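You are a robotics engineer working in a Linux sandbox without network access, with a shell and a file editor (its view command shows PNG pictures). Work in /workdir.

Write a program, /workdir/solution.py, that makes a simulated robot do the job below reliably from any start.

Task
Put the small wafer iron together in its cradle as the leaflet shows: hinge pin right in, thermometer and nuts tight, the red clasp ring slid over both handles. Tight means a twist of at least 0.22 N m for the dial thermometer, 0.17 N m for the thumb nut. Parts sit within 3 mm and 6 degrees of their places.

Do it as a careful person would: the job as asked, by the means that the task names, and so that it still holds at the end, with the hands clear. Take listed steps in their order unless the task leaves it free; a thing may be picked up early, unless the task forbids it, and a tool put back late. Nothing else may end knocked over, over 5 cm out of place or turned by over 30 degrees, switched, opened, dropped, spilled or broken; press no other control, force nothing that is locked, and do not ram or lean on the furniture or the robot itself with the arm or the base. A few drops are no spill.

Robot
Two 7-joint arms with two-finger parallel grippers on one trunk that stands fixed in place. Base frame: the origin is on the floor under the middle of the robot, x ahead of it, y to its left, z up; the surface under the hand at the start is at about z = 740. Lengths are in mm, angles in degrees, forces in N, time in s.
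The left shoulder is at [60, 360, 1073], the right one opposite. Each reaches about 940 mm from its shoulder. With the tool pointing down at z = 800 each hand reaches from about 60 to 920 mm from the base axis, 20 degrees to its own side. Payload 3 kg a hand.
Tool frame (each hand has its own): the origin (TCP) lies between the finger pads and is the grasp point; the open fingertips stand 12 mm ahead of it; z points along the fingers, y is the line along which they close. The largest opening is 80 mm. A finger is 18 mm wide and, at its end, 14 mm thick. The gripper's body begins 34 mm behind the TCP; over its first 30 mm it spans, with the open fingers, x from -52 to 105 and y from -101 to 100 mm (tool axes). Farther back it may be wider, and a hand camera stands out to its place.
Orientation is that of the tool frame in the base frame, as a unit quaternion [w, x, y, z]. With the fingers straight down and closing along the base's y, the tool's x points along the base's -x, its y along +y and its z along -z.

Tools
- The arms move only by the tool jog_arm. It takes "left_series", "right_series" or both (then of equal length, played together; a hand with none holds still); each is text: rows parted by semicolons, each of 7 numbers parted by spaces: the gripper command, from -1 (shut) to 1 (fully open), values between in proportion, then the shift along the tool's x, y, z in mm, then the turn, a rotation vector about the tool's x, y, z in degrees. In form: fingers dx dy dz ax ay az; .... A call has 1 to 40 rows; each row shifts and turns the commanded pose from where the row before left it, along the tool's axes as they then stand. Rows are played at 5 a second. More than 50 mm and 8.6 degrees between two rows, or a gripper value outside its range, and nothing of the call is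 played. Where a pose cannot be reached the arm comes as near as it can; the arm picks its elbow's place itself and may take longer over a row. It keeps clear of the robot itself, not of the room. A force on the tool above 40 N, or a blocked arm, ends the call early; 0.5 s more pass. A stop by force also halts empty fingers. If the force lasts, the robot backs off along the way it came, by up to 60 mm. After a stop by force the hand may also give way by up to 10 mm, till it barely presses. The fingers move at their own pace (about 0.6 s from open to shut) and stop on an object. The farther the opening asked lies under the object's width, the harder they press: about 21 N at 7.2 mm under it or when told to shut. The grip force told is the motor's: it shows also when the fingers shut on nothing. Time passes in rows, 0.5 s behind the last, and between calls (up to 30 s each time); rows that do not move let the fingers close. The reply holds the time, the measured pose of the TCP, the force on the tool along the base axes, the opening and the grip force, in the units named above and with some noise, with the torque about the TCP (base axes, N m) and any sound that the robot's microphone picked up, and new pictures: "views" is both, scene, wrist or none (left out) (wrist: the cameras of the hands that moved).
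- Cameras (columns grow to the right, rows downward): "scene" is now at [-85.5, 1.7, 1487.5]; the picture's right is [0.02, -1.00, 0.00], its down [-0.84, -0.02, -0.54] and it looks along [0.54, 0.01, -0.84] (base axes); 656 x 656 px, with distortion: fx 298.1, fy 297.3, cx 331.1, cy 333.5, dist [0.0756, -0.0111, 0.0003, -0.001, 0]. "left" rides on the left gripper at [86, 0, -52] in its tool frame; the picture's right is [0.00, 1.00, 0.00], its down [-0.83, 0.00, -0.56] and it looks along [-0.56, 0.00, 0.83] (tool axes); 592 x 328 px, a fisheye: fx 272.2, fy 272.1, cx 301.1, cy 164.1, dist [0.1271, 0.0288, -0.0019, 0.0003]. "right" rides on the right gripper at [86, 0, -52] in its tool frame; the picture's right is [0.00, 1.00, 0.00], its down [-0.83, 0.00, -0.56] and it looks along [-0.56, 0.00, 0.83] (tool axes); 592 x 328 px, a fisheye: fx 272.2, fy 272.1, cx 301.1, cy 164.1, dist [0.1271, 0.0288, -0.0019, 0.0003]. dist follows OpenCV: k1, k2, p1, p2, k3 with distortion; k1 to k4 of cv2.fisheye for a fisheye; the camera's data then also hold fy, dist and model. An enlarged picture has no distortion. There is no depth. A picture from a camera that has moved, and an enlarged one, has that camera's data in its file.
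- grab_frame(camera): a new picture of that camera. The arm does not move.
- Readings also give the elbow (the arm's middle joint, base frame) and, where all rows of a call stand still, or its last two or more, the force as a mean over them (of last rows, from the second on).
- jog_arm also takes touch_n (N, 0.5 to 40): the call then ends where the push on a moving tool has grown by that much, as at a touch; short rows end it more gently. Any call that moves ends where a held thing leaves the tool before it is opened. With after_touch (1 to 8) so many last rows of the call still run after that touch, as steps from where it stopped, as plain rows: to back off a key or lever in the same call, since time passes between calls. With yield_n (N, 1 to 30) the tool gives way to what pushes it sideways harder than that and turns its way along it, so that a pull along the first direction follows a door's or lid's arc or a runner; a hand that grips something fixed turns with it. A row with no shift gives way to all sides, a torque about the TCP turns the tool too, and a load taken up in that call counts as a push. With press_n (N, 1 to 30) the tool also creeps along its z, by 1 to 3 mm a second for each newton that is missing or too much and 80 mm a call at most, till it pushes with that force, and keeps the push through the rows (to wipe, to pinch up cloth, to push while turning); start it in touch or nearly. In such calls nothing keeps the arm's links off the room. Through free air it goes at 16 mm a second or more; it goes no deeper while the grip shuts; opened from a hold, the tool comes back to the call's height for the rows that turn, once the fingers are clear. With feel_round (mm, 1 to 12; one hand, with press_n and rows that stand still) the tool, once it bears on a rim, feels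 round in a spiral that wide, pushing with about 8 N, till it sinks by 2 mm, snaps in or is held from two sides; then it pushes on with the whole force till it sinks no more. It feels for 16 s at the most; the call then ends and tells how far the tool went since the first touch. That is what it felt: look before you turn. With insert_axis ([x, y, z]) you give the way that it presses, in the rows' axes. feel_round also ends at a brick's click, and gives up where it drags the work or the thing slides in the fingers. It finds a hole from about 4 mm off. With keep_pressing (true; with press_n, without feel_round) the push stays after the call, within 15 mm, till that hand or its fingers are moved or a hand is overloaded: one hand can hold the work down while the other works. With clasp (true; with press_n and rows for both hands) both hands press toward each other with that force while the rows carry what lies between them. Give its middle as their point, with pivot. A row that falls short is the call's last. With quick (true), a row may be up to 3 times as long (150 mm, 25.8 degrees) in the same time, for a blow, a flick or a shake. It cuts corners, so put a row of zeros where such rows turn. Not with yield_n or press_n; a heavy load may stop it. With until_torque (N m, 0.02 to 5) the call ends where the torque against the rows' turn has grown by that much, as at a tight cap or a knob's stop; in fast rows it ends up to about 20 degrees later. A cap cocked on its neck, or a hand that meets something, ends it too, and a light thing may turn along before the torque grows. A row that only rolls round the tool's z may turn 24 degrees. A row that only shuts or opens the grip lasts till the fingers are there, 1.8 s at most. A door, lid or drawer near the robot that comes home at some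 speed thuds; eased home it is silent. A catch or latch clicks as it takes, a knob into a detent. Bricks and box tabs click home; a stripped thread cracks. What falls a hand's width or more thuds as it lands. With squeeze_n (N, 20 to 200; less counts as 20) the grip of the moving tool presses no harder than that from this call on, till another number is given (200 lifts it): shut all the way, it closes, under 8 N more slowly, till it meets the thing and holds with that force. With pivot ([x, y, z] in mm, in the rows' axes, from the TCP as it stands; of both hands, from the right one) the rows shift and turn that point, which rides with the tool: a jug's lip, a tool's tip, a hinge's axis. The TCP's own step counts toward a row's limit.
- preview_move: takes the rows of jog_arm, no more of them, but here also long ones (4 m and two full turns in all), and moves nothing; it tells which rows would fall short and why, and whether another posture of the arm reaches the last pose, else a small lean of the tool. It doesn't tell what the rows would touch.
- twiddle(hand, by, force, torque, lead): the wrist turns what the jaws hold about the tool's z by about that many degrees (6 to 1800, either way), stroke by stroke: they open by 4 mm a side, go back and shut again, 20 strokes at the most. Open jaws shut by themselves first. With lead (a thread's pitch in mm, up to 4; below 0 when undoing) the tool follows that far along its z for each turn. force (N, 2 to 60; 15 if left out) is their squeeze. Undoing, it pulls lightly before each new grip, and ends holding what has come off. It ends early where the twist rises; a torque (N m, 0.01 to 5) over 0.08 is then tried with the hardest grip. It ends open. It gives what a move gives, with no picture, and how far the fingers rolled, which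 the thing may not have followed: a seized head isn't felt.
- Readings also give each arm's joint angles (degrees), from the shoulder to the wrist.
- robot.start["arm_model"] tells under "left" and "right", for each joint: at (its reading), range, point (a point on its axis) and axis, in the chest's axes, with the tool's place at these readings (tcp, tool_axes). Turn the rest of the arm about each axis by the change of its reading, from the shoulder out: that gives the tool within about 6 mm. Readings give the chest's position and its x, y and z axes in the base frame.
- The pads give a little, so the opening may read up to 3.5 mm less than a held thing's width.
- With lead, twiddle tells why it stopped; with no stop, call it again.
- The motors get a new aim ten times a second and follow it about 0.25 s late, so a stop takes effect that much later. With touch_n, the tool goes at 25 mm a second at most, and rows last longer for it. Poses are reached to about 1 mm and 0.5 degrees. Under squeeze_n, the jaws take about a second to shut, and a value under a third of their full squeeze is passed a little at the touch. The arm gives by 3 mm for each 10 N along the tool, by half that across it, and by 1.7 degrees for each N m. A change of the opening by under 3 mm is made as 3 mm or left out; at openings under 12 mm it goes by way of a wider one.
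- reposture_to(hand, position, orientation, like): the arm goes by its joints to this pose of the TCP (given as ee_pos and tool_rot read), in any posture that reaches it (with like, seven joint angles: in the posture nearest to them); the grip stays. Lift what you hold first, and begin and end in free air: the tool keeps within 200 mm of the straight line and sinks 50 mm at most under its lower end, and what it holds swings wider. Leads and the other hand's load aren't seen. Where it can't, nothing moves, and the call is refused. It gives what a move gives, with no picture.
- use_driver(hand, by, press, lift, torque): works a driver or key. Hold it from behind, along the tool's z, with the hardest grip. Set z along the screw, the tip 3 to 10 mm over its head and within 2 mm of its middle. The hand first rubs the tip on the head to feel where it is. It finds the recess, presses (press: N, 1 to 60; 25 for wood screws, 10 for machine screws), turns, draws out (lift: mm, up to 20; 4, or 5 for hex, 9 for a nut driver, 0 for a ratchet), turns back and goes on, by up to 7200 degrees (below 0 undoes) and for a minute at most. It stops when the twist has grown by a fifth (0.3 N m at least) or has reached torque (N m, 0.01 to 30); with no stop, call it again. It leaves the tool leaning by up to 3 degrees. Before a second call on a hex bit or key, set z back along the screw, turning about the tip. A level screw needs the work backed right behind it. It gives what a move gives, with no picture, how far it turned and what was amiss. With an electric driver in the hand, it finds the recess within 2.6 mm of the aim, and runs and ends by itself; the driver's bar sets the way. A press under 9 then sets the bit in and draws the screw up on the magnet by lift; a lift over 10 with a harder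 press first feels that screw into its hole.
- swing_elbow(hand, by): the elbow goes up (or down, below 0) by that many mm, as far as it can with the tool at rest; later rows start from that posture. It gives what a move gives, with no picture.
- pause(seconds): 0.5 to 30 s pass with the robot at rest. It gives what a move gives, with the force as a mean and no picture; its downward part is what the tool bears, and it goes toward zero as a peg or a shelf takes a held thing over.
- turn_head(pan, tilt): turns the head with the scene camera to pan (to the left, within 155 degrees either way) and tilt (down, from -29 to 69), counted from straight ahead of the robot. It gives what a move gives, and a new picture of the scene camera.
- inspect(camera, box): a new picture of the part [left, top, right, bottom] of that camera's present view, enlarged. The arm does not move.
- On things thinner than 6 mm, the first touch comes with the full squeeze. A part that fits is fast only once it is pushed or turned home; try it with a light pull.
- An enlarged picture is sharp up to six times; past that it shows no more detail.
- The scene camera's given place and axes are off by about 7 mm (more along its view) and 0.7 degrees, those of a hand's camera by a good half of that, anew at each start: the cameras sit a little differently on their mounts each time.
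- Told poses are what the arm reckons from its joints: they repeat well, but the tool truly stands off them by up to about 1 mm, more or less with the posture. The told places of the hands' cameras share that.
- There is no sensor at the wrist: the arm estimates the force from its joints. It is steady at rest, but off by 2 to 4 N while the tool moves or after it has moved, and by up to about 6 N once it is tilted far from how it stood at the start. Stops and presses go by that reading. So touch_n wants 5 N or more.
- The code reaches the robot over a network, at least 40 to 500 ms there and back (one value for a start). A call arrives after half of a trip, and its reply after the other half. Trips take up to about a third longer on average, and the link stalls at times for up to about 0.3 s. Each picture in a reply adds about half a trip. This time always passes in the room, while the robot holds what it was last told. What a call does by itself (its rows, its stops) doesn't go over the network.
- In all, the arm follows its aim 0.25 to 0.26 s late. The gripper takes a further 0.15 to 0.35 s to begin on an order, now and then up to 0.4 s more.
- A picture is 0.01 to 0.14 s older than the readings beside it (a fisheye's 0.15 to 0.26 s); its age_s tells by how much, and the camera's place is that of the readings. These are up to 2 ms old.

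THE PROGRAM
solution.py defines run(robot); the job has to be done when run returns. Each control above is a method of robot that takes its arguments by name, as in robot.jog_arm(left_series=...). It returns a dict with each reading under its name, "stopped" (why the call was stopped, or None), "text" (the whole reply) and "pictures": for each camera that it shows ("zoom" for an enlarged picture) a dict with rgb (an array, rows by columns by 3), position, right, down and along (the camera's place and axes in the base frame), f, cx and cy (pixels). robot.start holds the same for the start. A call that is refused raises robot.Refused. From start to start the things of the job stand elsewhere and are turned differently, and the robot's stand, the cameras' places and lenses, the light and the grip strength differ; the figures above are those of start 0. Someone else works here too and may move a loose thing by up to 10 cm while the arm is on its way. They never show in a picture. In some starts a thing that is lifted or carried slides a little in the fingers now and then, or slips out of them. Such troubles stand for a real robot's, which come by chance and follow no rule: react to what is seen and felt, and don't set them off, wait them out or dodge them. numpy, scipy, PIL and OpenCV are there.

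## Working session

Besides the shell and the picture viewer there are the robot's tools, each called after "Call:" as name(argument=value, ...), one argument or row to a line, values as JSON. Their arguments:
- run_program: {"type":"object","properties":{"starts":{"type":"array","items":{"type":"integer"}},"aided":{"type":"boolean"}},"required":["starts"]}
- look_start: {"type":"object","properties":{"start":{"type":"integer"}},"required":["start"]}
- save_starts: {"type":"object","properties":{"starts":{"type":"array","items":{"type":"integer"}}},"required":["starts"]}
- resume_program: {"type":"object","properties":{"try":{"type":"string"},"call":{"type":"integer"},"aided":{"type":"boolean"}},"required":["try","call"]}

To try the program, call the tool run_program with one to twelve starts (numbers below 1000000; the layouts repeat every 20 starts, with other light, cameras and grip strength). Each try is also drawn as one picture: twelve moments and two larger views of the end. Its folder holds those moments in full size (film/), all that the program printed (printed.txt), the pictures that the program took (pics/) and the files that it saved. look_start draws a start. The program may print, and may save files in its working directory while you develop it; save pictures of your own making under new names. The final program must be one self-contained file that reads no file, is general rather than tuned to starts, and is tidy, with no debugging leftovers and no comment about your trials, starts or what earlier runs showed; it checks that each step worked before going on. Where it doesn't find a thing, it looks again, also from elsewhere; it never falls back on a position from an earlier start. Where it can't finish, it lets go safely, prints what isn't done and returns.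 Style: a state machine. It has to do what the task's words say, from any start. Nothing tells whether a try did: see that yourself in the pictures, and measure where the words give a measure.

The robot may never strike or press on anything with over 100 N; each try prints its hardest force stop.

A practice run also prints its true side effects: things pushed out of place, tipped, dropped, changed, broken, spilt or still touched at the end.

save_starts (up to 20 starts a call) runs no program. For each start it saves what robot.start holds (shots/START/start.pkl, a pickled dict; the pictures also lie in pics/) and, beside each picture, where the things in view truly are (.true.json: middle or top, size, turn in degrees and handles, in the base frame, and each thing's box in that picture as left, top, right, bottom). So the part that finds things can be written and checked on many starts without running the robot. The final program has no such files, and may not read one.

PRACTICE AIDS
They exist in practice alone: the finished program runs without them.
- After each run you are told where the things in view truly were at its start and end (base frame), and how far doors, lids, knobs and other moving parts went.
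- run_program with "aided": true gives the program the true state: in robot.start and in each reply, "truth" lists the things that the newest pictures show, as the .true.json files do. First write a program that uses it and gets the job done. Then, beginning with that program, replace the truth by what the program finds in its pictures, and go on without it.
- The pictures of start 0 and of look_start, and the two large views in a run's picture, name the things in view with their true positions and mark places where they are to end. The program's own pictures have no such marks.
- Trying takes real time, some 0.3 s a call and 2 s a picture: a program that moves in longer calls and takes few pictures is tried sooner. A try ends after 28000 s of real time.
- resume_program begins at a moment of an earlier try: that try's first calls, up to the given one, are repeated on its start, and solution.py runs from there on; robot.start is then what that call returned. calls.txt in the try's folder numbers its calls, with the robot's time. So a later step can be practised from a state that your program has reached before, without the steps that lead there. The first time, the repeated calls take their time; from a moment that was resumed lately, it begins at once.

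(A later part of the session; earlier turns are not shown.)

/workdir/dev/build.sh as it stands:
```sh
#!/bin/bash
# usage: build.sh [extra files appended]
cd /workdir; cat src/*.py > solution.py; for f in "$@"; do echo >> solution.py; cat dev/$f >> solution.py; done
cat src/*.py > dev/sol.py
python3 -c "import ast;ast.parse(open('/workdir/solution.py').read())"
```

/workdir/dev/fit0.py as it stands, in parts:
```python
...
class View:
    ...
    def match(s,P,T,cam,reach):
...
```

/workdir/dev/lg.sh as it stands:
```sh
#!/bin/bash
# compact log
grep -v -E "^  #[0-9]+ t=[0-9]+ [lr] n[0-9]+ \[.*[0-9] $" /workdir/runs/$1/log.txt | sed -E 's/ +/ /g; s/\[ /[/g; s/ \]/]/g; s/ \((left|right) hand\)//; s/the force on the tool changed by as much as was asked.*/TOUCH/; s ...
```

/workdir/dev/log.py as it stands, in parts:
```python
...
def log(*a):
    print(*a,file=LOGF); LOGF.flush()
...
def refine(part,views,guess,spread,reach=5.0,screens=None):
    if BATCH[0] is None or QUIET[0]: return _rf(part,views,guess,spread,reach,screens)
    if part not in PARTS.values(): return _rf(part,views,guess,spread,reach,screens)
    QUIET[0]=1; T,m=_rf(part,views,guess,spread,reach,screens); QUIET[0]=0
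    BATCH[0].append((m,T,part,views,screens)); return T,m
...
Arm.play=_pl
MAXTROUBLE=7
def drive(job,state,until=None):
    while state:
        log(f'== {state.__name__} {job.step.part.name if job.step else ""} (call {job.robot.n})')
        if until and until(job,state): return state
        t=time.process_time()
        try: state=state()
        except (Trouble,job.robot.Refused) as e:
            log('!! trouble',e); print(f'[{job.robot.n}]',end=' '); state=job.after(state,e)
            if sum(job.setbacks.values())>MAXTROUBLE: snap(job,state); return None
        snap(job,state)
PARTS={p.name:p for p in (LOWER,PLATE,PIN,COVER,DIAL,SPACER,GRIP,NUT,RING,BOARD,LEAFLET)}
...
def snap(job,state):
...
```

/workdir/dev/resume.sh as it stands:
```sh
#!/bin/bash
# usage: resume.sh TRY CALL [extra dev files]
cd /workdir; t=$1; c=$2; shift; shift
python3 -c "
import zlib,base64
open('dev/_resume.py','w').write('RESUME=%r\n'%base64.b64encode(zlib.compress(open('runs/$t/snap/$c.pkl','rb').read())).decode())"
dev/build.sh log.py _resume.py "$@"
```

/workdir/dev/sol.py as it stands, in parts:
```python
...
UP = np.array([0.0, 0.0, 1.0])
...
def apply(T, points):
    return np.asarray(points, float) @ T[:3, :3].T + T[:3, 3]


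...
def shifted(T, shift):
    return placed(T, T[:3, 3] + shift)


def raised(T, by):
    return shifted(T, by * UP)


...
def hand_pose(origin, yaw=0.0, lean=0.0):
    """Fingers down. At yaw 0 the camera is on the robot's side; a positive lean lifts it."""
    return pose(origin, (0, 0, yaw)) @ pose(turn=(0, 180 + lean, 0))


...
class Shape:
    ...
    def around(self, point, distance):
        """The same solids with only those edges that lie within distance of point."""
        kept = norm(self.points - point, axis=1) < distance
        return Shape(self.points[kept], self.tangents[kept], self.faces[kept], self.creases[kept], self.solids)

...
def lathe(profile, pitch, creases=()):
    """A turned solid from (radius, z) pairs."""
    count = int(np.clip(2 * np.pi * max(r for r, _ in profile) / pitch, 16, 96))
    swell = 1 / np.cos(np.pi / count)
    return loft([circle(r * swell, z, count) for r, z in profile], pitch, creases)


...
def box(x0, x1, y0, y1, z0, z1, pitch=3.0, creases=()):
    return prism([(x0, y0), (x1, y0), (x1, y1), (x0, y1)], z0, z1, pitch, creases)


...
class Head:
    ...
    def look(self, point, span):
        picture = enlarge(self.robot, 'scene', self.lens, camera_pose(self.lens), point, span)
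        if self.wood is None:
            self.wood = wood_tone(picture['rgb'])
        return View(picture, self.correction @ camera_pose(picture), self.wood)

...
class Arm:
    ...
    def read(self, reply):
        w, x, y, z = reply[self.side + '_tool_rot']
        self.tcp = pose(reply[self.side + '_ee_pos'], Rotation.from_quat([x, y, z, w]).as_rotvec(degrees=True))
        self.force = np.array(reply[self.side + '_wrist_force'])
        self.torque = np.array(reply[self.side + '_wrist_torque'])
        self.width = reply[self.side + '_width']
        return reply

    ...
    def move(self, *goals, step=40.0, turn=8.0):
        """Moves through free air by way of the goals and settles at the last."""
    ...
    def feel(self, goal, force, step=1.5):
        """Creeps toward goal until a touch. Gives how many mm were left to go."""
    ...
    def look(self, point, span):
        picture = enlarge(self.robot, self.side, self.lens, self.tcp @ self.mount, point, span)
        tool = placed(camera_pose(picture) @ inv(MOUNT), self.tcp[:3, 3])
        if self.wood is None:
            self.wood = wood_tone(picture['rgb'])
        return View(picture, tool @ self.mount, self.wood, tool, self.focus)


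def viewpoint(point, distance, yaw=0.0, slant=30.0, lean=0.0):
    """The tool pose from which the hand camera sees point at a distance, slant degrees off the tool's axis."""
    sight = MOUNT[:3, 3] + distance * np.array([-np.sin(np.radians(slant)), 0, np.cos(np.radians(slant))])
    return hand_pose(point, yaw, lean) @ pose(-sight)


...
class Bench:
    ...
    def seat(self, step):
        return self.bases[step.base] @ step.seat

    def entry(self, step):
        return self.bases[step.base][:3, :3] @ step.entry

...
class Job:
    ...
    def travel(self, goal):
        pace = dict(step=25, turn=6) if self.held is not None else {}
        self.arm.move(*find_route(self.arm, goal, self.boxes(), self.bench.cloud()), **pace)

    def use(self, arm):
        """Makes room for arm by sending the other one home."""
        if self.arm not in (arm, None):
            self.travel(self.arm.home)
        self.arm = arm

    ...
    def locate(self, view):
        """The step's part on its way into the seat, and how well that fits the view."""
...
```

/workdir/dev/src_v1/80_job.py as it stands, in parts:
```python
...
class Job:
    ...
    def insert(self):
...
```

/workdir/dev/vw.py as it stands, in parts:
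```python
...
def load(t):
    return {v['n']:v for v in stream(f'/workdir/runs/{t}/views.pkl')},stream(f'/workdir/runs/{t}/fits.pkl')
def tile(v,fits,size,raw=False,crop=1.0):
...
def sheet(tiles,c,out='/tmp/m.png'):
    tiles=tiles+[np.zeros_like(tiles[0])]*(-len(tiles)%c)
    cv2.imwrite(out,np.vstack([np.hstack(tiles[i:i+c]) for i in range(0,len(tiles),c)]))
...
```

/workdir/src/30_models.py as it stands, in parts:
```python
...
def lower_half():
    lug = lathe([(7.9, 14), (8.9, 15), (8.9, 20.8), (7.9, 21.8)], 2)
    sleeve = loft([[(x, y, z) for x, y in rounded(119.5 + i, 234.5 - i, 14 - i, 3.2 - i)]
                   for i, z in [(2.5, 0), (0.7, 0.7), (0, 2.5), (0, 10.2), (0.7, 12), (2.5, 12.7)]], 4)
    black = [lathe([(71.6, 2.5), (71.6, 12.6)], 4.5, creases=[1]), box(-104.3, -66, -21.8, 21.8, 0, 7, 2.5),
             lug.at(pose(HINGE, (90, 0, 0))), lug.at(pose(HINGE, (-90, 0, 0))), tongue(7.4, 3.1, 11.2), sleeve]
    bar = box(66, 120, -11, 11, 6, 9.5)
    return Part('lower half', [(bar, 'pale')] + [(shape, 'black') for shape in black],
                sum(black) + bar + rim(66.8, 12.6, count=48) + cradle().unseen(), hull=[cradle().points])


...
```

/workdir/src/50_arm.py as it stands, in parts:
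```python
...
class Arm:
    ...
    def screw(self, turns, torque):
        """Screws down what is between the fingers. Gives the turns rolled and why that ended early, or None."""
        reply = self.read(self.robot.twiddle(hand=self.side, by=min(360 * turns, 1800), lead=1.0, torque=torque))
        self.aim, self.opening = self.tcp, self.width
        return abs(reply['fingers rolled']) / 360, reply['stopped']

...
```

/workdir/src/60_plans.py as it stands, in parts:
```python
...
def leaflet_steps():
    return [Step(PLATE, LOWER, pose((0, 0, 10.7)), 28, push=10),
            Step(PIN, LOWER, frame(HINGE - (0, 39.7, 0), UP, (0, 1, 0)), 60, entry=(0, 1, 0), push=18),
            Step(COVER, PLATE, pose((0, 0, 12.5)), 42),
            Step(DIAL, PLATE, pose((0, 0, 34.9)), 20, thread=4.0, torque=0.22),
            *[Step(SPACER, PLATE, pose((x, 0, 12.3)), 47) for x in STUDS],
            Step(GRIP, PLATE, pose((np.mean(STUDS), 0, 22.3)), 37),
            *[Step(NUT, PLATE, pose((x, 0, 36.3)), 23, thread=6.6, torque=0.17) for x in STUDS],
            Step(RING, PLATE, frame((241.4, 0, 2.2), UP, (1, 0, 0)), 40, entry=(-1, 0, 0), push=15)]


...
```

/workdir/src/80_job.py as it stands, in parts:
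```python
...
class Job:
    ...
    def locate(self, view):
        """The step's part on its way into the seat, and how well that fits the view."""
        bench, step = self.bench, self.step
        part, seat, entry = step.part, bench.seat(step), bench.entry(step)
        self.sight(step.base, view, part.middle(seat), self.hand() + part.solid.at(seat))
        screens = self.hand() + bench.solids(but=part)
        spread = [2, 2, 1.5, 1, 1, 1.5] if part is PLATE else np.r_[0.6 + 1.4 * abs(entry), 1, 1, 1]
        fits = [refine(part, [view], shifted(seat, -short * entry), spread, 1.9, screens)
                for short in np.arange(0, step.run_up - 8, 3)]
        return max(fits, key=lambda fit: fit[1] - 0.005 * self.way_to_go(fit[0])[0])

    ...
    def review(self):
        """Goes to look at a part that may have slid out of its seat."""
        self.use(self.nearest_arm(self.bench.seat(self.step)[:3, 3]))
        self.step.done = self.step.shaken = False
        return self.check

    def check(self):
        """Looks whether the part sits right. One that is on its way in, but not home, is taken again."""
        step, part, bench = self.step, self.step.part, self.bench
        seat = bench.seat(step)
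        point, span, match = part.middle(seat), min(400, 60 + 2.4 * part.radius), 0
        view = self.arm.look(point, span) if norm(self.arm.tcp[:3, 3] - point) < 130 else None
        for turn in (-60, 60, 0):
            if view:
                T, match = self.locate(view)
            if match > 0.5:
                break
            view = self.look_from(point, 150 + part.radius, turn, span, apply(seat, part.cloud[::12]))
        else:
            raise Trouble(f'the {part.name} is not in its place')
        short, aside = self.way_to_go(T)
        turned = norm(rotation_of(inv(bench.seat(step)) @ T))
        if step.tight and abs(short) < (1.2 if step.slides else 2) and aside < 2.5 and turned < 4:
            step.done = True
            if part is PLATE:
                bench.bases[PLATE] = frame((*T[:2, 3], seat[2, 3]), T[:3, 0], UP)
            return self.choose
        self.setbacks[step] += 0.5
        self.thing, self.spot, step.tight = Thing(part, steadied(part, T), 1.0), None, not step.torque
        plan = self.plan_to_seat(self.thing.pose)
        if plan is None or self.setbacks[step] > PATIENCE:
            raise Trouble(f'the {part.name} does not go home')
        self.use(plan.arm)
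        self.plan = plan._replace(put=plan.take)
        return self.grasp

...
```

```bash
cd /workdir; python3 dev/vw.py 024_start21 34 36 37 -c 3 -s 520 -z 0.6; cp /tmp/m.png /tmp/m1.png; dev/lg.sh 024_start20 170 | grep -A200 "== carry hinge pin" | grep -v -E "stock|plan|^ fit (lower|upper)" | head -70
```

```text
== carry hinge pin (call 67)
 fit hinge pin [28] [0.11 -0.33 0.31 0.01 2.1 1.57] 0.55
 track lower half [29] [-1.57 -0.47 0.11] [0.01 0. -0.05] 0.65 0.2s
== push hinge pin (call 73)
 #75 t=179 l n45 {'touch_n': 18} [558.9 172.1 790.] err [-7.16 1.12 -1.1] [-0.2 0.1 -0.9] F [-1.6 0.8 3.6] w 14.5 41.4 stopped in row 5: TOUCH
== check hinge pin (call 77)
 track lower half [30] [4.04 0.24 0.14] [0.03 -0. 0.04] 0.57 0.2s
 best hinge pin [30] [588.1 169.1 784.4] z [1. 0.01 -0.] 0.71 of [0.37 0.34 0.32] [1.7 0.9]
== grasp hinge pin (call 78)
 fit hinge pin [31] [0.14 0.62 -0.01 0. -0. -0.] 0.83
 #82 t=192 l n13 {'touch_n': 8} [558.9 172.8 791.1] err [0.09 -0.06 0.54] [-0.4 -0.1 0.2] F [3.9 0.3 2.] w 29.4 0.0 
== push hinge pin (call 83)
 #84 t=196 l n8 {'touch_n': 18} [559. 172.8 791.4] err [-11.45 1.28 -0.29] [-0. 0.6 -0.1] F [3.4 0.6 2.4] w 14.5 42.0 stopped in row 5: TOUCH
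== check hinge pin (call 86)
 track lower half [32] [-0.08 0.4 -0.01] [0. 0. -0.02] 0.62 0.2s
 best hinge pin [32] [588.5 169.4 784.] z [1. 0.01 -0.] 0.73 of [0.72 0.36 0.31] [1.2 1.]
== choose hinge pin (call 87)
== measure heat cover (call 87)
 best heat cover [34, 35] [662.5 318.6 751.2] z [-0. 0. 1.] 0.55 of [] 
== grasp heat cover (call 93)
 fit heat cover [36] [-0.14 0.53 -0.09 0. 0. -0.] 0.69
 #97 t=221 l n13 {'touch_n': 8} [662.4 319.8 762.7] err [0.05 0.71 0.17] [-0.2 0.2 0.1] F [0. -2.8 1.] w 46.5 0.0 
== carry heat cover (call 99)
 fit heat cover [37] [-0.09 -0. 0.8 -0.11 0.28 -0.] 0.77
 track upper plate [38] [2.06 -0.42 0.14] [0.03 -0.01 0.18] 0.81 0.2s
== push heat cover (call 103)
 #104 t=240 l n33 {'touch_n': 7.0} [594.9 76. 810.7] err [-0.16 0.07 9.48] [0.2 -0.1 -0.1] F [1.1 -2.6 1.2] w 33.1 41.8 stopped in row 29: TOUCH
== check heat cover (call 106)
 track upper plate [39] [0.01 0.24 -0.06] [0.04 -0.01 -0.94] 0.75 0.2s
 best heat cover [39] [594.8 75.2 799.5] z [-0. -0.01 1.] 0.82 of [0.81 0.23 0.18] [0.3 0.2]
== choose heat cover (call 107)
== measure thermometer (call 108)
 best thermometer [41, 42] [643.1 -253.7 751.6] z [-0.02 -0. 1.] 0.76 of [] 
== grasp thermometer (call 114)
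 fit thermometer [43] [-0.61 -0.64 0.02 0. -0. 0.] 0.83
 #118 t=269 r n14 {'touch_n': 8} [642.7 -254.7 763.7] err [0.26 -0.34 0.08] [-0.2 -0.3 0.] F [1.8 0.4 1.3] w 57.5 0.1 
== carry thermometer (call 120)
 fit thermometer [44] [0.08 0. 0.44 0.03 1.41 -0.] 0.61
 track upper plate [45] [0.16 -1.33 0.43] [0.01 -0.02 -0.] 0.67 0.2s
== push thermometer (call 125)
 #126 t=285 r n18 {'touch_n': 7.0} [595.3 73.9 837.8] err [0.32 0.73 12.97] [-0.2 0. 0.] F [-0.1 0.6 1.4] w 42.8 41.9 stopped in row 12: TOUCH
== tighten thermometer (call 126)
 #127 t=354 twiddle {'hand': 'right', 'by': np.float64(1606.6779676513852), 'lead': 1.0, 'torque': 0.28600000000000003} | fingers rolled: 1070.0 | strokes: 7
 #128 t=407 twiddle {'hand': 'right', 'by': np.float64(536.6779676513852), 'lead': 1.0, 'torque': 0.28600000000000003} | fingers rolled: 388.0 | strokes: 5 | stopped: the
== check thermometer (call 130)
 track upper plate [46] [-0.33 0.03 0.32] [0.05 0.01 1.14] 0.63 0.3s
 best thermometer [46] [594.1 74.1 823.1] z [-0.01 0.01 1.] 0.72 of [0.5 0.34 0.21] [-0.1 0.4]
== choose thermometer (call 131)
== review hinge pin (call 131)
== check hinge pin (call 132)
 track lower half [47] [-1.62 0.93 -0.05] [-0. -0.01 -0.9] 0.59 0.2s
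 best hinge pin [47] [586.7 169.1 784.5] z [1. 0. 0.] 0.64 of [0.48 0.38 0.35] [2.9 0.7]
== grasp hinge pin (call 134)
 fit hinge pin [48] [-1.07 0.66 -0.02 0. -0. -0.] 0.9
 #138 t=431 l n13 {'touch_n': 8} [555.9 172.3 791.5] err [-0.24 -0.84 0.84] [-0.2 0.4 0.1] F [3.1 0.3 -0.6] w 29.2 0.1 
== push hinge pin (call 139)
 #140 t=434 l n10 {'touch_n': 18} [558.3 173. 791.4] err [-11.6 0.31 -0.33] [-0. 0.3 0.4] F [2.2 -0.6 -0.6] w 14.5 42.5 stopped in row 7: TOUCH
== check hinge pin (call 142)
 track lower half [49] [0.37 -1.14 0.] [-0. 0.01 -0.14] 0.66 0.2s
 best hinge pin [49] [587.9 169. 784.8] z [1. -0.01 0.] 0.92 of [0.91 0.47 0.39] [2.2 0.4]
== grasp hinge pin (call 143)
 fit hinge pin [50] [-0.32 0.25 -0.02 0. 0. -0.] 0.93
 #147 t=447 l n13 {'touch_n': 8} [558.9 173.5 790.1] err [0.69 0.27 -0.83] [-0.3 0.2 0.4] F [1.6 1.7 1.1] w 29.4 0.0 
== push hinge pin (call 148)
 #149 t=450 l n9 {'touch_n': 18} [559.1 173.2 790.3] err [-12.17 0.68 0.23] [0.3 0.4 -0.2] F [0.7 0.9 1.] w 14.5 42.4 stopped in row 6: TOUCH
== check hinge pin (call 151)
 track lower half [51] [0.43 0.28 0.03] [0.01 -0.01 0.29] 0.62 0.2s
 best hinge pin [51] [588.6 168.9 784.4] z [1. -0.01 -0.] 0.94 of [0.94 0.41 0.38] [1.5 0.4]
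== grasp hinge pin (call 152)
 fit hinge pin [52] [-0.49 0.07 -0.01 0. 0. -0.] 0.94
```

View /tmp/m1.png

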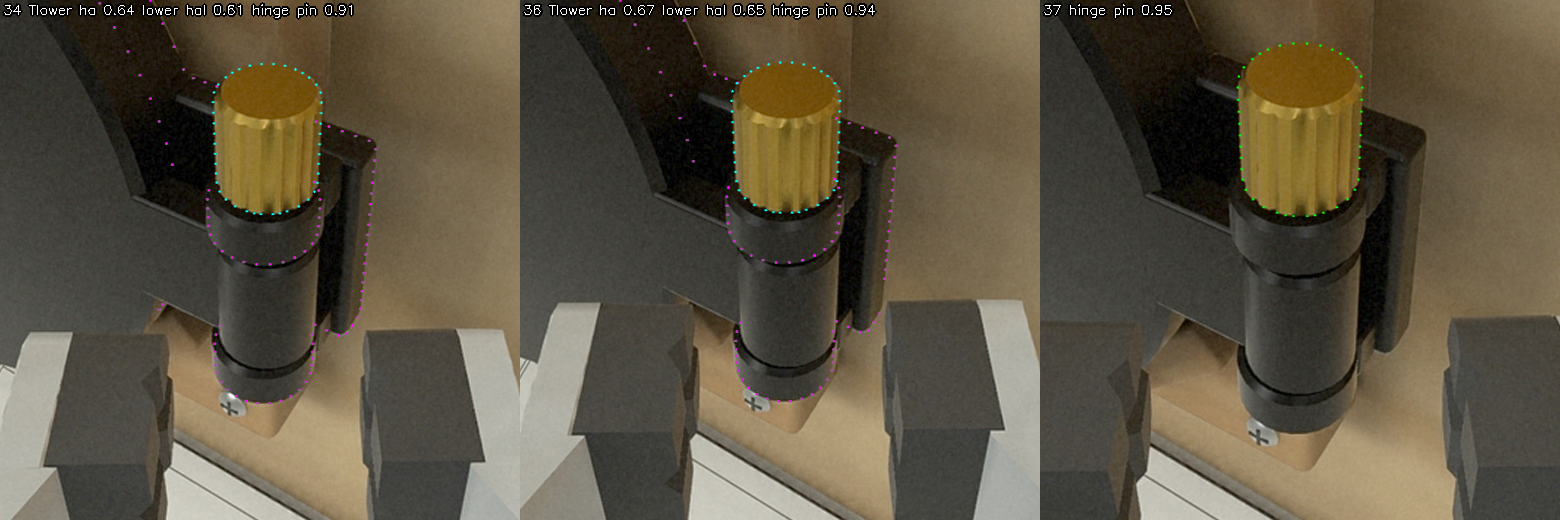

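```bash
cd /workdir; python3 dev/vw.py 024_start20 47 47 -c 2 -s 700 -z 0.7; python3 - <<'E'
import sys; sys.path.insert(0,'/workdir/dev')
import vw
V,F=vw.load('024_start20')
vw.sheet([vw.tile(V[47],F,640,False,0.7),vw.tile(V[47],F,640,True,0.7)],2)
E
ls runs/024_start21/film runs/024_start20/film
```

```text
runs/024_start20/film:
00_0s.png
01_23s.png
02_50s.png
03_82s.png
04_113s.png
05_149s.png
06_187s.png
07_240s.png
08_354s.png
09_479s.png
10_592s.png
11_695s.png

runs/024_start21/film:
00_0s.png
01_22s.png
02_54s.png
03_82s.png
04_105s.png
05_131s.png
06_165s.png
07_210s.png
08_266s.png
09_312s.png
10_387s.png
11_471s.png
```

View /tmp/m.png

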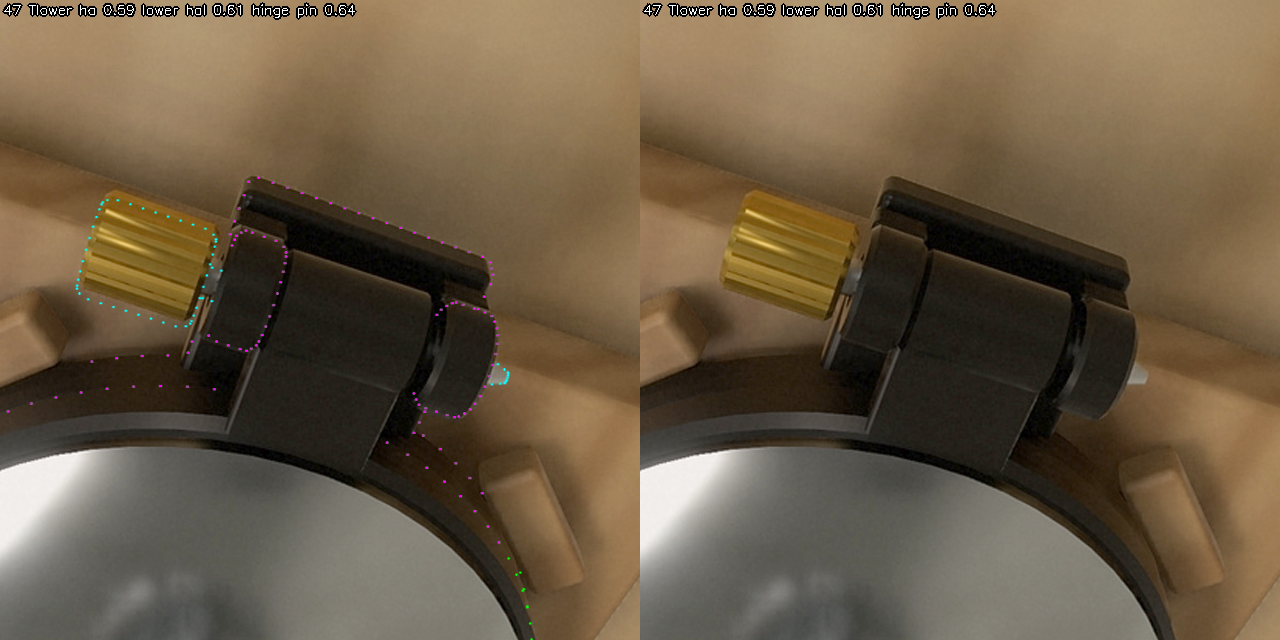

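```bash
cd /workdir; cat > dev/h1.py <<'E'
def HOOK(job,state):
    arm=job.arm; arm.read(job.robot.start); b=job.bench; step=job.step; seat=b.seat(step); e=b.entry(step)
    job.use(job.arms[0]); arm=job.arm
    head=apply(seat,(0,0,18))
    tool=hand_pose(apply(seat,(0,0,-14.5))+UP*5-e*10,-90)
    arm.opening=0
    def pic():
        job.travel(viewpoint(head,140,-90,42))
        v=arm.look(head+e*10,100); job.locate(v)
    pic()
    for F in (8,20):
        job.travel(raised(tool,30)); arm.move(tool,step=8)
        arm.feel(shifted(tool,e*22),F); arm.move(tool,step=5); arm.move(raised(tool,30))
        pic()
    # grasp push with a side view straight after
    return None
E
dev/resume.sh 024_start21 93 h1.py
```

```text
(no output)
```

Call:
resume_program(
  try="024_start21",
  call=93,
)

```text
start 21: the program ran to its end; ended at 237 s after 17 calls; force stops 0; side effects: none; picture: runs/025_start21/film.png
truly, at the start (base frame, mm): upper baking plate middle [407.0, 176.0, 766.0], turned 98.0 degrees; hinge pin middle [411.0, -259.0, 756.0], turned -85.0 degrees; heat cover middle [610.0, 190.0, 751.0], turned -96.0 degrees; handle grip middle [602.0, -399.0, 747.0], turned 96.0 degrees; clasp ring middle [450.0, -501.0, 754.0], turned 122.0 degrees; heat spacer middle [677.0, -170.0, 745.0], turned -20.0 degrees; heat spacer middle [426.0, -107.0, 745.0], turned 28.0 degrees; dial thermometer middle [754.0, -280.0, 752.0], turned -158.0 degrees; thumb nut middle [450.0, -326.0, 754.0], turned -85.0 degrees; thumb nut middle [487.0, -408.0, 754.0], turned -44.0 degrees; iron parts board middle [420.0, -324.0, 746.0], turned -85.0 degrees; leaflet middle [835.0, -11.0, 873.0], turned -94.0 degrees; small iron lower half middle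 [592.0, -105.0, 779.0], turned -90.0 degrees
truly, at the end (base frame, mm): upper baking plate middle [593.0, -106.0, 801.0], turned -91.0 degrees; hinge pin middle [589.0, 69.0, 784.0], turned -91.0 degrees; heat cover middle [610.0, 190.0, 751.0], turned -96.0 degrees; handle grip middle [602.0, -399.0, 747.0], turned 96.0 degrees; clasp ring middle [450.0, -501.0, 754.0], turned 122.0 degrees; heat spacer middle [392.0, -45.0, 745.0], turned 39.0 degrees; heat spacer middle [426.0, -107.0, 745.0], turned 28.0 degrees; dial thermometer middle [754.0, -280.0, 752.0], turned -158.0 degrees; thumb nut middle [450.0, -326.0, 754.0], turned -85.0 degrees; thumb nut middle [487.0, -408.0, 754.0], turned -44.0 degrees; small iron lower half middle [592.0, -105.0, 779.0], turned -91.0 degrees; leaflet middle [835.0, -11.0, 873.0], turned -94.0 degrees; take-home box lid flap middle [502.0, -722.0, 741.0], turned to 0.0 degrees (shut 90.0, open 0.0); iron parts board middle [420.0, -324.0, 746.0], turned -85.0 degrees; pan support middle [582.0, 477.0, 775.0], turned -90.0 degrees; pan support middle [542.0, 477.0, 775.0], turned -90.0 degrees
truly, parts that move: take-home box lid flap turns from 90 (shut) to 0 (open) degrees: 0 at the start, 0 to 0 on the way, 0 at the end; take-home box left lid wing turns from 90 (shut) to 0 (open) degrees: 0 at the start, 0 to 0 on the way, 0 at the end; take-home box lid turns from 90 (shut) to 0 (open) degrees: 0 at the start, 0 to 0 on the way, 0 at the end
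```

```bash
cd /workdir; dev/lg.sh 025_start21 170; python3 dev/vw.py 025_start21 34-36 -c 3 -s 520 -z 0.8
```

```text
 track lower half [34] [0.56 0.85 0.08] [0.02 -0. -0.22] 0.55 0.2s
 fit lower half [34] [-0.02 -0. 0.01 0. -0. -0.] 0.56
 best hinge pin [34] [587.8 69.7 784.4] z [1. 0.01 -0.] 0.69 of [0.51 0.51 0.47] [1.4 0.7]
 #99 t=222 l n16 {'touch_n': 8} [539.9 69.4 790.] err [-11.03 -0.25 0.87] [0. -0. 0.2] F [-2.8 -0.9 -0.1] w 0.0 28.3 stopped in row 11: TOUCH
 track lower half [35] [0.54 0.11 0.01] [0.01 0.01 0.54] 0.61 0.2s
 fit lower half [35] [-0. 0.01 0. 0. 0. 0.] 0.61
 best hinge pin [35] [587.6 70.9 783.7] z [1. -0.01 0.] 0.86 of [0.81 0.48 0.44] [1.3 0.6]
 #106 t=233 l n15 {'touch_n': 20} [541.2 68.5 789.] err [-9.73 -1.15 -0.13] [0.2 0.5 -0.] F [-6.4 0.2 2.] w 0.0 28.5 stopped in row 15: TOUCH
 track lower half [36] [0.83 -0.91 0.08] [0.02 0. -0.26] 0.6 0.2s
 fit lower half [36] [0.03 0.02 0.01 0. 0. -0.] 0.6
 best hinge pin [36] [588.9 70.1 784.] z [1. -0.02 0.01] 0.83 of [0.55 0.49 0.47] [1.3 0.5]
```

View /tmp/m.png

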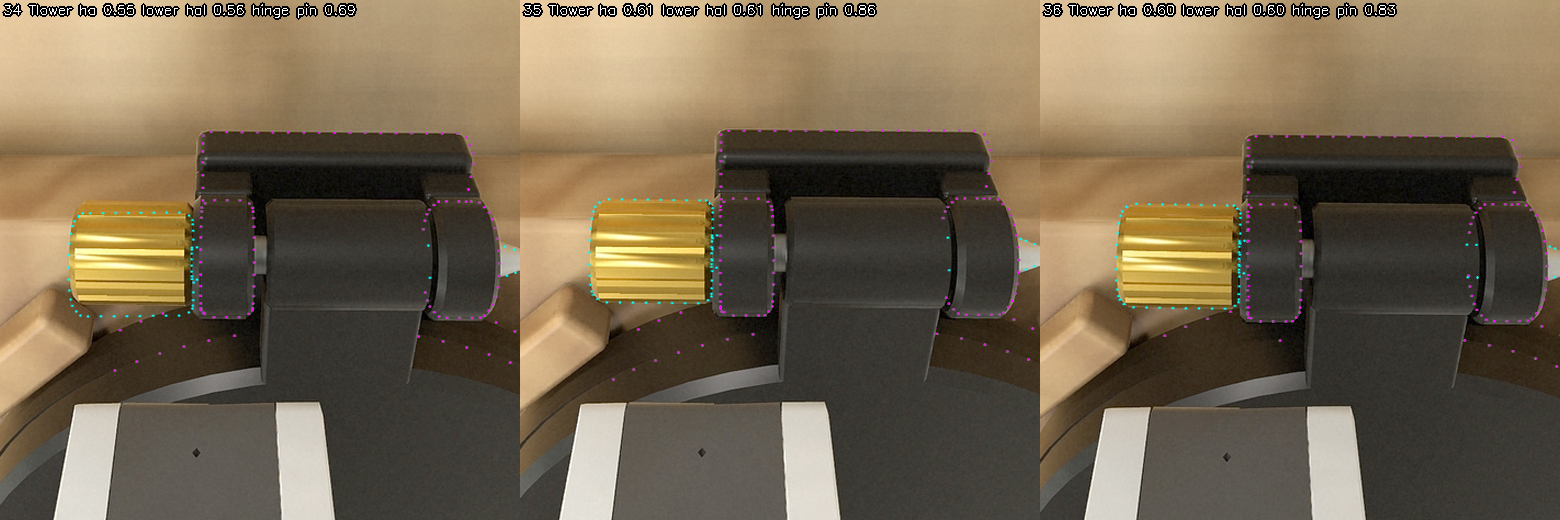

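```bash
cd /workdir; python3 - <<'E'
s=open('src/30_models.py').read()
s=s.replace("lathe([(7.9, 14), (8.9, 15), (8.9, 20.8), (7.9, 21.8)], 2)","lathe([(7.9, 14), (8.9, 15), (8.9, 21.1), (7.9, 22.1)], 2)").replace("box(-104.3, -66, -21.8, 21.8,","box(-104.3, -66, -22, 22,")
open('src/30_models.py','w').write(s)
s=open('src/60_plans.py').read()
s=s.replace("HINGE - (0, 39.7, 0)","HINGE - (0, 41, 0)").replace("entry=(0, 1, 0), push=18","entry=(0, 1, 0), push=14")
open('src/60_plans.py','w').write(s)
s=open('src/80_job.py').read()
s=s.replace('''np.r_[0.6 + 1.4 * abs(entry), 1, 1, 1]
        fits = [refine(part, [view], shifted(seat, -short * entry), spread, 1.9, screens)
                for short in np.arange(0, step.run_up - 8, 3)]''','''np.r_[0.7 + 1.3 * abs(entry), 1.5, 1.5, 1.5]
        fits = [refine(part, [view], shifted(seat, -short * entry), spread, reach, screens)
                for short in np.arange(0, min(step.run_up - 8, 25), 3) for reach in (1.9, 3)]''')
s=s.replace('''        self.step.done = self.step.shaken = False
''','''        self.step.done = False
''')
s=s.replace('''        if step.tight and abs(short) < (1.2 if step.slides else 2) and aside < 2.5 and turned < 4:
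''','''        allowed, step.shaken = 1.2 if step.shaken else 2.0, False
        if step.tight and abs(short) < allowed and aside < 2.5 and turned < 5:
''')
open('src/80_job.py','w').write(s)
s=open('src/50_arm.py').read()
s=s.replace("by=min(360 * turns, 1800)","by=min(round(360 * turns), 1800)")
open('src/50_arm.py','w').write(s)
E
sed -i 's/^MAXTROUBLE=7/MAXTROUBLE=5/' dev/log.py
python3 - <<'E'
s=open('/workdir/dev/log.py').read()
s=s.replace('''            if sum(job.setbacks.values())>MAXTROUBLE: snap(job,state); return None
        snap(job,state)''','''        snap(job,state)
        if max(job.setbacks.values(),default=0)>MAXTROUBLE: print('dev stop',job.robot.n); return None''')
open('/workdir/dev/log.py','w').write(s)
E
dev/build.sh log.py
```

```text
(no output)
```

Call:
run_program(
  starts=[22,23,24,25],
)

```text
start 22: the program ran to its end; ended at 1431 s after 414 calls; force stops 0; side effects: none; picture: runs/026_start22/film.png
truly, at the start (base frame, mm): upper baking plate middle [402.0, 94.0, 766.0], turned -93.0 degrees; hinge pin middle [412.0, -226.0, 756.0], turned -88.0 degrees; heat cover middle [599.0, 321.0, 751.0], turned 147.0 degrees; handle grip middle [574.0, -353.0, 747.0], turned -82.0 degrees; clasp ring middle [431.0, -516.0, 754.0], turned 176.0 degrees; heat spacer middle [437.0, -149.0, 745.0], turned -87.0 degrees; heat spacer middle [339.0, -385.0, 749.0], turned -157.0 degrees; dial thermometer middle [689.0, -359.0, 752.0], turned 32.0 degrees; thumb nut middle [455.0, -267.0, 754.0], turned -12.0 degrees; thumb nut middle [518.0, -489.0, 746.0], turned 9.0 degrees; iron parts board middle [417.0, -291.0, 746.0], turned -88.0 degrees; small iron lower half middle [592.0, -55.0, 779.0], turned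 -90.0 degrees; leaflet middle [851.0, 46.0, 873.0], turned -82.0 degrees; pan support middle [622.0, 527.0, 775.0], turned -90.0 degrees; pan support middle [582.0, 527.0, 775.0], turned -90.0 degrees; pan support middle [662.0, 527.0, 775.0], turned -90.0 degrees
truly, at the end (base frame, mm): upper baking plate middle [593.0, -57.0, 801.0], turned -91.0 degrees; hinge pin middle [589.0, 119.0, 784.0], turned -92.0 degrees; heat cover middle [594.0, 25.0, 799.0], turned 107.0 degrees; handle grip middle [592.0, -150.0, 805.0], turned -90.0 degrees; clasp ring middle [590.0, -217.0, 778.0], turned -91.0 degrees; heat spacer middle [591.0, -119.0, 793.0], turned -72.0 degrees; dial thermometer middle [594.0, 25.0, 822.0], turned 43.0 degrees; thumb nut middle [591.0, -180.0, 818.0], turned -14.0 degrees; thumb nut middle [592.0, -120.0, 818.0], turned 38.0 degrees; burner cup middle [467.0, 555.0, 766.0], turned -90.0 degrees; knob rest middle [377.0, 585.0, 746.0], turned -90.0 degrees; burner cap middle [412.0, 485.0, 748.0], turned -90.0 degrees; pan support middle [542.0, 527.0, 775.0], turned -90.0 degrees; pan support middle [582.0, 527.0, 775.0], turned -90.0 degrees; take-home box lid flap middle [502.0, -672.0, 741.0], turned to 0.0 degrees (shut 90.0, open 0.0); canister bay cover middle [542.0, 655.0, 753.0], turned -90.0 degrees
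truly, parts that move: take-home box lid flap turns from 90 (shut) to 0 (open) degrees: 0 at the start, 0 to 0 on the way, 0 at the end; take-home box left lid wing turns from 90 (shut) to 0 (open) degrees: 0 at the start, 0 to 0 on the way, 0 at the end; take-home box lid turns from 90 (shut) to 0 (open) degrees: 0 at the start, 0 to 0 on the way, 0 at the end; take-home box right lid wing turns from 90 (shut) to 0 (open) degrees: 0 at the start, 0 to 0 on the way, 0 at the end; take-home box left back ear turns from 90 (shut) to 0 (open) degrees: 0 at the start, 0 to 0 on the way, 0 at the end
[93] push: the heat cover stuck 16 mm short
[107] push: the heat cover stuck 16 mm short
[197] measure: the spacer is not where it was
[215] measure: the spacer is not where it was
[240] set_down: the left arm did not get through: out of reach
[280] grasp: the right arm did not get through: stopped in row 7 (right hand): the held thing left the tool; the commanded pose is now the measured one
The wafer iron is put together.

start 23: the program ran to its end; ended at 697 s after 265 calls; force stops 0; side effects: none; picture: runs/026_start23/film.png
truly, at the start (base frame, mm): upper baking plate middle [415.0, 167.0, 766.0], turned -88.0 degrees; hinge pin middle [424.0, -180.0, 756.0], turned -90.0 degrees; heat cover middle [616.0, 278.0, 751.0], turned -52.0 degrees; handle grip middle [631.0, -347.0, 747.0], turned 11.0 degrees; clasp ring middle [329.0, -262.0, 754.0], turned -164.0 degrees; heat spacer middle [373.0, -141.0, 753.0], turned -100.0 degrees; heat spacer middle [405.0, -435.0, 745.0], turned 57.0 degrees; dial thermometer middle [555.0, -271.0, 752.0], turned 15.0 degrees; thumb nut middle [441.0, -288.0, 754.0], turned 32.0 degrees; thumb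 nut middle [426.0, -357.0, 751.0], turned -176.0 degrees; small iron lower half middle [592.0, -5.0, 779.0], turned -90.0 degrees; iron parts board middle [427.0, -245.0, 746.0], turned -90.0 degrees; take-home box lid flap middle [502.0, -622.0, 741.0], turned to 0.0 degrees (shut 90.0, open 0.0)
truly, at the end (base frame, mm): upper baking plate middle [593.0, -8.0, 801.0], turned -89.0 degrees; hinge pin middle [585.0, 168.0, 784.0], turned -173.0 degrees; heat cover middle [592.0, 74.0, 799.0], turned -66.0 degrees; handle grip middle [629.0, -346.0, 747.0], turned 11.0 degrees; clasp ring middle [329.0, -262.0, 754.0], turned -164.0 degrees; heat spacer middle [594.0, -70.0, 793.0], turned -85.0 degrees; heat spacer middle [595.0, -131.0, 793.0], turned 130.0 degrees; dial thermometer middle [592.0, 74.0, 822.0], turned 25.0 degrees; thumb nut middle [441.0, -288.0, 754.0], turned 32.0 degrees; thumb nut middle [426.0, -357.0, 751.0], turned -176.0 degrees; iron parts board middle [427.0, -245.0, 746.0], turned -90.0 degrees; gas knob middle [371.0, 635.0, 768.0], turned -90.0 degrees; burner cup middle [467.0, 605.0, 766.0], turned -90.0 degrees; burner cap middle [412.0, 535.0, 748.0], turned -90.0 degrees; take-home box lid flap middle [502.0, -622.0, 741.0], turned to 0.0 degrees (shut 90.0, open 0.0); knob rest middle [377.0, 635.0, 746.0], turned -90.0 degrees
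truly, parts that move: take-home box lid flap turns from 90 (shut) to 0 (open) degrees: 0 at the start, 0 to 0 on the way, 0 at the end; take-home box left lid wing turns from 90 (shut) to 0 (open) degrees: 0 at the start, 0 to 0 on the way, 0 at the end; take-home box lid turns from 90 (shut) to 0 (open) degrees: 0 at the start, 0 to 0 on the way, 0 at the end; take-home box left back ear turns from 90 (shut) to 0 (open) degrees: 0 at the start, 0 to 0 on the way, 0 at the end; take-home box right lid wing turns from 90 (shut) to 0 (open) degrees: 0 at the start, 0 to 0 on the way, 0 at the end
[109] grasp: the right arm did not get through: stopped in row 7 (right hand): the held thing left the tool; the commanded pose is now the measured one
[203] push: the handle grip stuck 27 mm short
[213] push: the handle grip stuck 26 mm short
[243] push: the handle grip stuck 26 mm short
[258] push: the handle grip stuck 27 mm short
dev stop 265

start 24: the program ran to its end; ended at 299 s after 166 calls; force stops 0; side effects: none; picture: runs/026_start24/film.png
truly, at the start (base frame, mm): upper baking plate middle [342.0, 265.0, 766.0], turned -80.0 degrees; hinge pin middle [374.0, -130.0, 756.0], turned -90.0 degrees; heat cover middle [556.0, 345.0, 751.0], turned 155.0 degrees; handle grip middle [333.0, 2.0, 747.0], turned 92.0 degrees; clasp ring middle [294.0, -386.0, 754.0], turned -2.0 degrees; heat spacer middle [435.0, -3.0, 745.0], turned 83.0 degrees; heat spacer middle [471.0, -186.0, 745.0], turned -83.0 degrees; dial thermometer middle [535.0, -192.0, 752.0], turned -38.0 degrees; thumb nut middle [381.0, -168.0, 754.0], turned 37.0 degrees; thumb nut middle [436.0, -252.0, 754.0], turned 4.0 degrees; small iron lower half middle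 [542.0, 45.0, 779.0], turned -90.0 degrees; leaflet middle [795.0, 141.0, 873.0], turned -81.0 degrees; iron parts board middle [377.0, -195.0, 746.0], turned -90.0 degrees
truly, at the end (base frame, mm): upper baking plate middle [543.0, 43.0, 801.0], turned -91.0 degrees; hinge pin middle [539.0, 219.0, 784.0], turned -91.0 degrees; heat cover middle [556.0, 345.0, 751.0], turned 159.0 degrees; handle grip middle [333.0, 2.0, 747.0], turned 92.0 degrees; clasp ring middle [294.0, -386.0, 754.0], turned -2.0 degrees; heat spacer middle [435.0, -3.0, 745.0], turned 83.0 degrees; heat spacer middle [471.0, -186.0, 745.0], turned -83.0 degrees; dial thermometer middle [535.0, -192.0, 752.0], turned -38.0 degrees; thumb nut middle [381.0, -168.0, 754.0], turned 37.0 degrees; thumb nut middle [436.0, -252.0, 754.0], turned 4.0 degrees; small iron lower half middle [542.0, 45.0, 779.0], turned -91.0 degrees; pan support middle [532.0, 627.0, 775.0], turned -90.0 degrees; pan support middle [572.0, 627.0, 775.0], turned -90.0 degrees; pan support middle [492.0, 627.0, 775.0], turned -90.0 degrees; take-home box lid flap middle [452.0, -572.0, 741.0], turned to 0.0 degrees (shut 90.0, open 0.0); pan support middle [612.0, 627.0, 775.0], turned -90.0 degrees
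truly, parts that move: take-home box lid flap turns from 90 (shut) to 0 (open) degrees: 0 at the start, 0 to 0 on the way, 0 at the end; take-home box left lid wing turns from 90 (shut) to 0 (open) degrees: 0 at the start, 0 to 0 on the way, 0 at the end; take-home box lid turns from 90 (shut) to 0 (open) degrees: 0 at the start, 0 to 0 on the way, 0 at the end; take-home box right lid wing turns from 90 (shut) to 0 (open) degrees: 0 at the start, 0 to 0 on the way, 0 at the end
[71] grasp: the hinge pin has been moved
[107] measure: the heat cover is not where it was
[124] carry: the left arm did not get through: stopped in row 4 (left hand): the held thing left the tool; the commanded pose is now the measured one
[136] measure: the heat cover is not where it was
[146] measure: the heat cover is not where it was
[156] measure: the heat cover is not where it was
[166] measure: the heat cover is not where it was
dev stop 166

start 25: the program ran to its end; ended at 1099 s after 319 calls; force stops 0; side effects: none; picture: runs/026_start25/film.png
truly, at the start (base frame, mm): upper baking plate middle [485.0, 297.0, 766.0], turned 101.0 degrees; hinge pin middle [503.0, -160.0, 756.0], turned -90.0 degrees; heat cover middle [715.0, 232.0, 751.0], turned 63.0 degrees; handle grip middle [534.0, 15.0, 747.0], turned -76.0 degrees; clasp ring middle [609.0, -412.0, 754.0], turned 130.0 degrees; heat spacer middle [799.0, -258.0, 745.0], turned -61.0 degrees; heat spacer middle [488.0, -374.0, 745.0], turned 83.0 degrees; dial thermometer middle [730.0, -277.0, 752.0], turned -58.0 degrees; thumb nut middle [535.0, -230.0, 754.0], turned -90.0 degrees; thumb nut middle [537.0, -311.0, 754.0], turned -132.0 degrees; iron parts board middle [506.0, -225.0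, 746.0], turned -90.0 degrees; small iron lower half middle [692.0, -5.0, 779.0], turned -90.0 degrees; take-home box lid flap middle [602.0, -622.0, 741.0], turned to 0.0 degrees (shut 90.0, open 0.0)
truly, at the end (base frame, mm): upper baking plate middle [692.0, -5.0, 801.0], turned -90.0 degrees; hinge pin middle [686.0, 171.0, 784.0], turned -93.0 degrees; heat cover middle [692.0, 76.0, 799.0], turned 64.0 degrees; handle grip middle [691.0, -99.0, 805.0], turned -90.0 degrees; clasp ring middle [691.0, -165.0, 778.0], turned -90.0 degrees; heat spacer middle [691.0, -129.0, 793.0], turned -60.0 degrees; heat spacer middle [692.0, -68.0, 793.0], turned 112.0 degrees; dial thermometer middle [692.0, 77.0, 822.0], turned -43.0 degrees; thumb nut middle [691.0, -128.0, 818.0], turned -104.0 degrees; thumb nut middle [692.0, -68.0, 818.0], turned -116.0 degrees; gas knob middle [471.0, 635.0, 768.0], turned -90.0 degrees; burner cap middle [512.0, 535.0, 748.0], turned -90.0 degrees; knob rest middle [477.0, 635.0, 746.0], turned -90.0 degrees; burner cup middle [567.0, 605.0, 766.0], turned -90.0 degrees; take-home box left lid wing middle [499.0, -717.0, 741.0], turned to 0.0 degrees (shut 90.0, open 0.0); pan support middle [642.0, 577.0, 775.0], turned -90.0 degrees
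truly, parts that move: take-home box lid flap turns from 90 (shut) to 0 (open) degrees: 0 at the start, 0 to 0 on the way, 0 at the end; take-home box left lid wing turns from 90 (shut) to 0 (open) degrees: 0 at the start, 0 to 0 on the way, 0 at the end; take-home box lid turns from 90 (shut) to 0 (open) degrees: 0 at the start, 0 to 0 on the way, 0 at the end; take-home box left back ear turns from 90 (shut) to 0 (open) degrees: 0 at the start, 0 to 0 on the way, 0 at the end
[45] carry: the upper plate has slipped in the fingers
[49] carry: the upper plate has slipped in the fingers
The wafer iron is put together.
```

```bash
cd /workdir; for t in runs/026*; do echo $t $(ls -l --time-style=full-iso $t/snap | awk '{print substr($7,1,8)}' | sort | sed -n '2p;$p') $(ls $t/pics | wc -l); done
```

```text
runs/026_start22 14:20:10 14:49:40 270
runs/026_start23 14:20:12 14:36:30 168
runs/026_start24 14:20:09 14:26:15 132
runs/026_start25 14:20:11 14:43:41 208
```

```bash
cd /workdir; cat > dev/around.sh <<'E'
#!/bin/bash
# around.sh TRY fromcall tocall [width]
/workdir/dev/lg.sh $1 ${4:-170} | awk -v a=$2 -v b=$3 '/^== /{match($0,/call [0-9]+/); c=substr($0,RSTART+5,RLENGTH-5)+0} c>=a && c<=b' | grep -v -E "^ (stock|fit (lower|upper))" | sed -E 's/\{.touch_n.: ([0-9.]+)\}/T\1/; s/ \(call ([0-9]+)\)/ @\1/; s/stopped in row [0-9]+: //'
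E
chmod +x dev/around.sh; dev/around.sh 026_start22 84 122; echo; dev/around.sh 026_start23 196 214
```

```text
== carry heat cover @85
 fit heat cover [35] [0.25 -0.21 0.48 -0.21 0.09 -0.] 0.76
 track upper plate [36] [0.62 0.27 -0.01] [0.01 -0.02 -0.04] 0.81 0.2s
== push heat cover @90
 #91 t=200 l n33 T7.0 [595.6 24. 826.4] err [0.84 0.32 25.61] [0.3 -0.1 0.] F [-0.5 -1.2 0.6] w 33.3 36.8 TOUCH
 #92 t=209 l n5 {'press_n': 8, 'feel_round': 4, 'insert_axis': [0.0019021867435317064, -0.0007448302258980431, 0.9999979134545871]} [591.2 28.3 810.4] err [-3.56 4.62 -16
 #93 t=211 l n18 T7.0 [591.4 28.4 810.4] err [0.2 0.1 25.61] [0. -0. -0.] F [0. -1.8 1.9] w 33.3 37.2 TOUCH
!! trouble the heat cover stuck 16 mm short
== recover heat cover @93
== carry heat cover @96
 fit heat cover [37] [0.25 0.01 -0.33 -0.14 0.86 0.01] 0.75
 track upper plate [38] [-2.71 2.56 0.02] [0.01 -0.02 -0.6] 0.91 0.2s
== push heat cover @104
 #105 t=232 l n33 T7.0 [592.2 26. 826.1] err [0.14 -0.34 25.61] [0.1 -0. 0.] F [-0.8 0.4 0.2] w 33.3 36.6 TOUCH
 #106 t=250 l n5 {'press_n': 8, 'feel_round': 4, 'insert_axis': [0.016927561973335354, 0.0016704321508112566, 0.9998553231853441]} [591.4 22. 809.7] err [-0.66 -4.34 -16.
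 #107 t=252 l n18 T7.0 [591.2 22.5 809.8] err [-0.2 0.5 25.71] [-0. 0. 0.2] F [-1.2 0.2 2.2] w 33.1 37.0 TOUCH
!! trouble the heat cover stuck 16 mm short
== recover heat cover @107
== set_down heat cover @110
 #112 t=266 l n19 T6 [599.6 321. 761.2] err [0.78 -0.58 1.61] [0.1 -0. -0.] F [-1.5 -0.3 3.8] w 33.1 37.4 
== choose heat cover @115
 plan heat cover 1.2s left 1.6 open 46 take [598. 321. 761.] yaw -45 sw [-0. 1.] put [591. 27. 810.] yaw -75 sw [0. -0.]
== measure heat cover @115
 plan heat cover 1.1s left 1.6 open 46 take [599. 321. 763.] yaw -45 sw [-0. -0.] put [591. 27. 810.] yaw -75 sw [0. -0.]
 best heat cover [40, 41] [598.6 321.3 751.3] z [-0.01 -0. 1.] 0.57 of [] 
== grasp heat cover @121
 fit heat cover [42] [0.06 0.91 -0.02 0. -0. -0.] 0.82
 #125 t=293 l n13 T8 [598.2 322.3 762.6] err [-0.44 0.1 -0.1] [0.1 -0. -0.1] F [0.4 0.7 1.3] w 46.1 0.1 

== carry handle grip @196
 fit handle grip [69] [0. 0.52 0.07 0.2 0.1 -0.32] 0.77
 track upper plate [70] [0.48 1.11 0.14] [-0.05 -0.01 -0.05] 0.67 0.4s
== push handle grip @200
 #201 t=535 r n30 T7.0 [597.2 -96.8 838.6] err [0.52 -0.41 35.99] [-0.1 -0.4 0.3] F [0.9 0.7 -1.1] w 29.7 28.6 TOUCH
 #202 t=554 r n5 {'press_n': 8, 'feel_round': 4, 'insert_axis': [0.007289798831305284, 0.0009880261833857221, 0.9999729409525342]} [597. -101.2 811.9] err [0.32 -4.81 -26
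 #203 t=556 r n24 T7.0 [597. -100.3 812.6] err [0. 0.9 36.69] [-0.2 -0. -0.1] F [0.6 2.1 0.8] w 29.7 27.5 TOUCH
!! trouble the handle grip stuck 27 mm short
== recover handle grip @203
== carry handle grip @206
 fit handle grip [71] [-0.19 0.17 0.1 0.08 -0.53 -0.01] 0.81
 track upper plate [72] [0.31 -2.99 0.06] [-0.02 -0.02 -0.2] 0.61 0.4s
== push handle grip @210
 #211 t=570 r n30 T7.0 [597.2 -99.2 838.1] err [0.62 0.24 35.33] [-0.1 -0.2 0.1] F [1.1 -0.5 -2.4] w 29.7 27.9 TOUCH
 #212 t=589 r n5 {'press_n': 8, 'feel_round': 4, 'insert_axis': [-0.0018795193892804836, -0.0003711801876974817, 0.9999981648143831]} [595.1 -100.5 811.9] err [-1.48 -1.0
 #213 t=590 r n24 T7.0 [594.2 -100.7 812.4] err [-0.9 -0.2 35.83] [-0.1 -0.1 -0.] F [0.8 1.6 0.3] w 29.7 28.1 TOUCH
!! trouble the handle grip stuck 26 mm short
== recover handle grip @213
```

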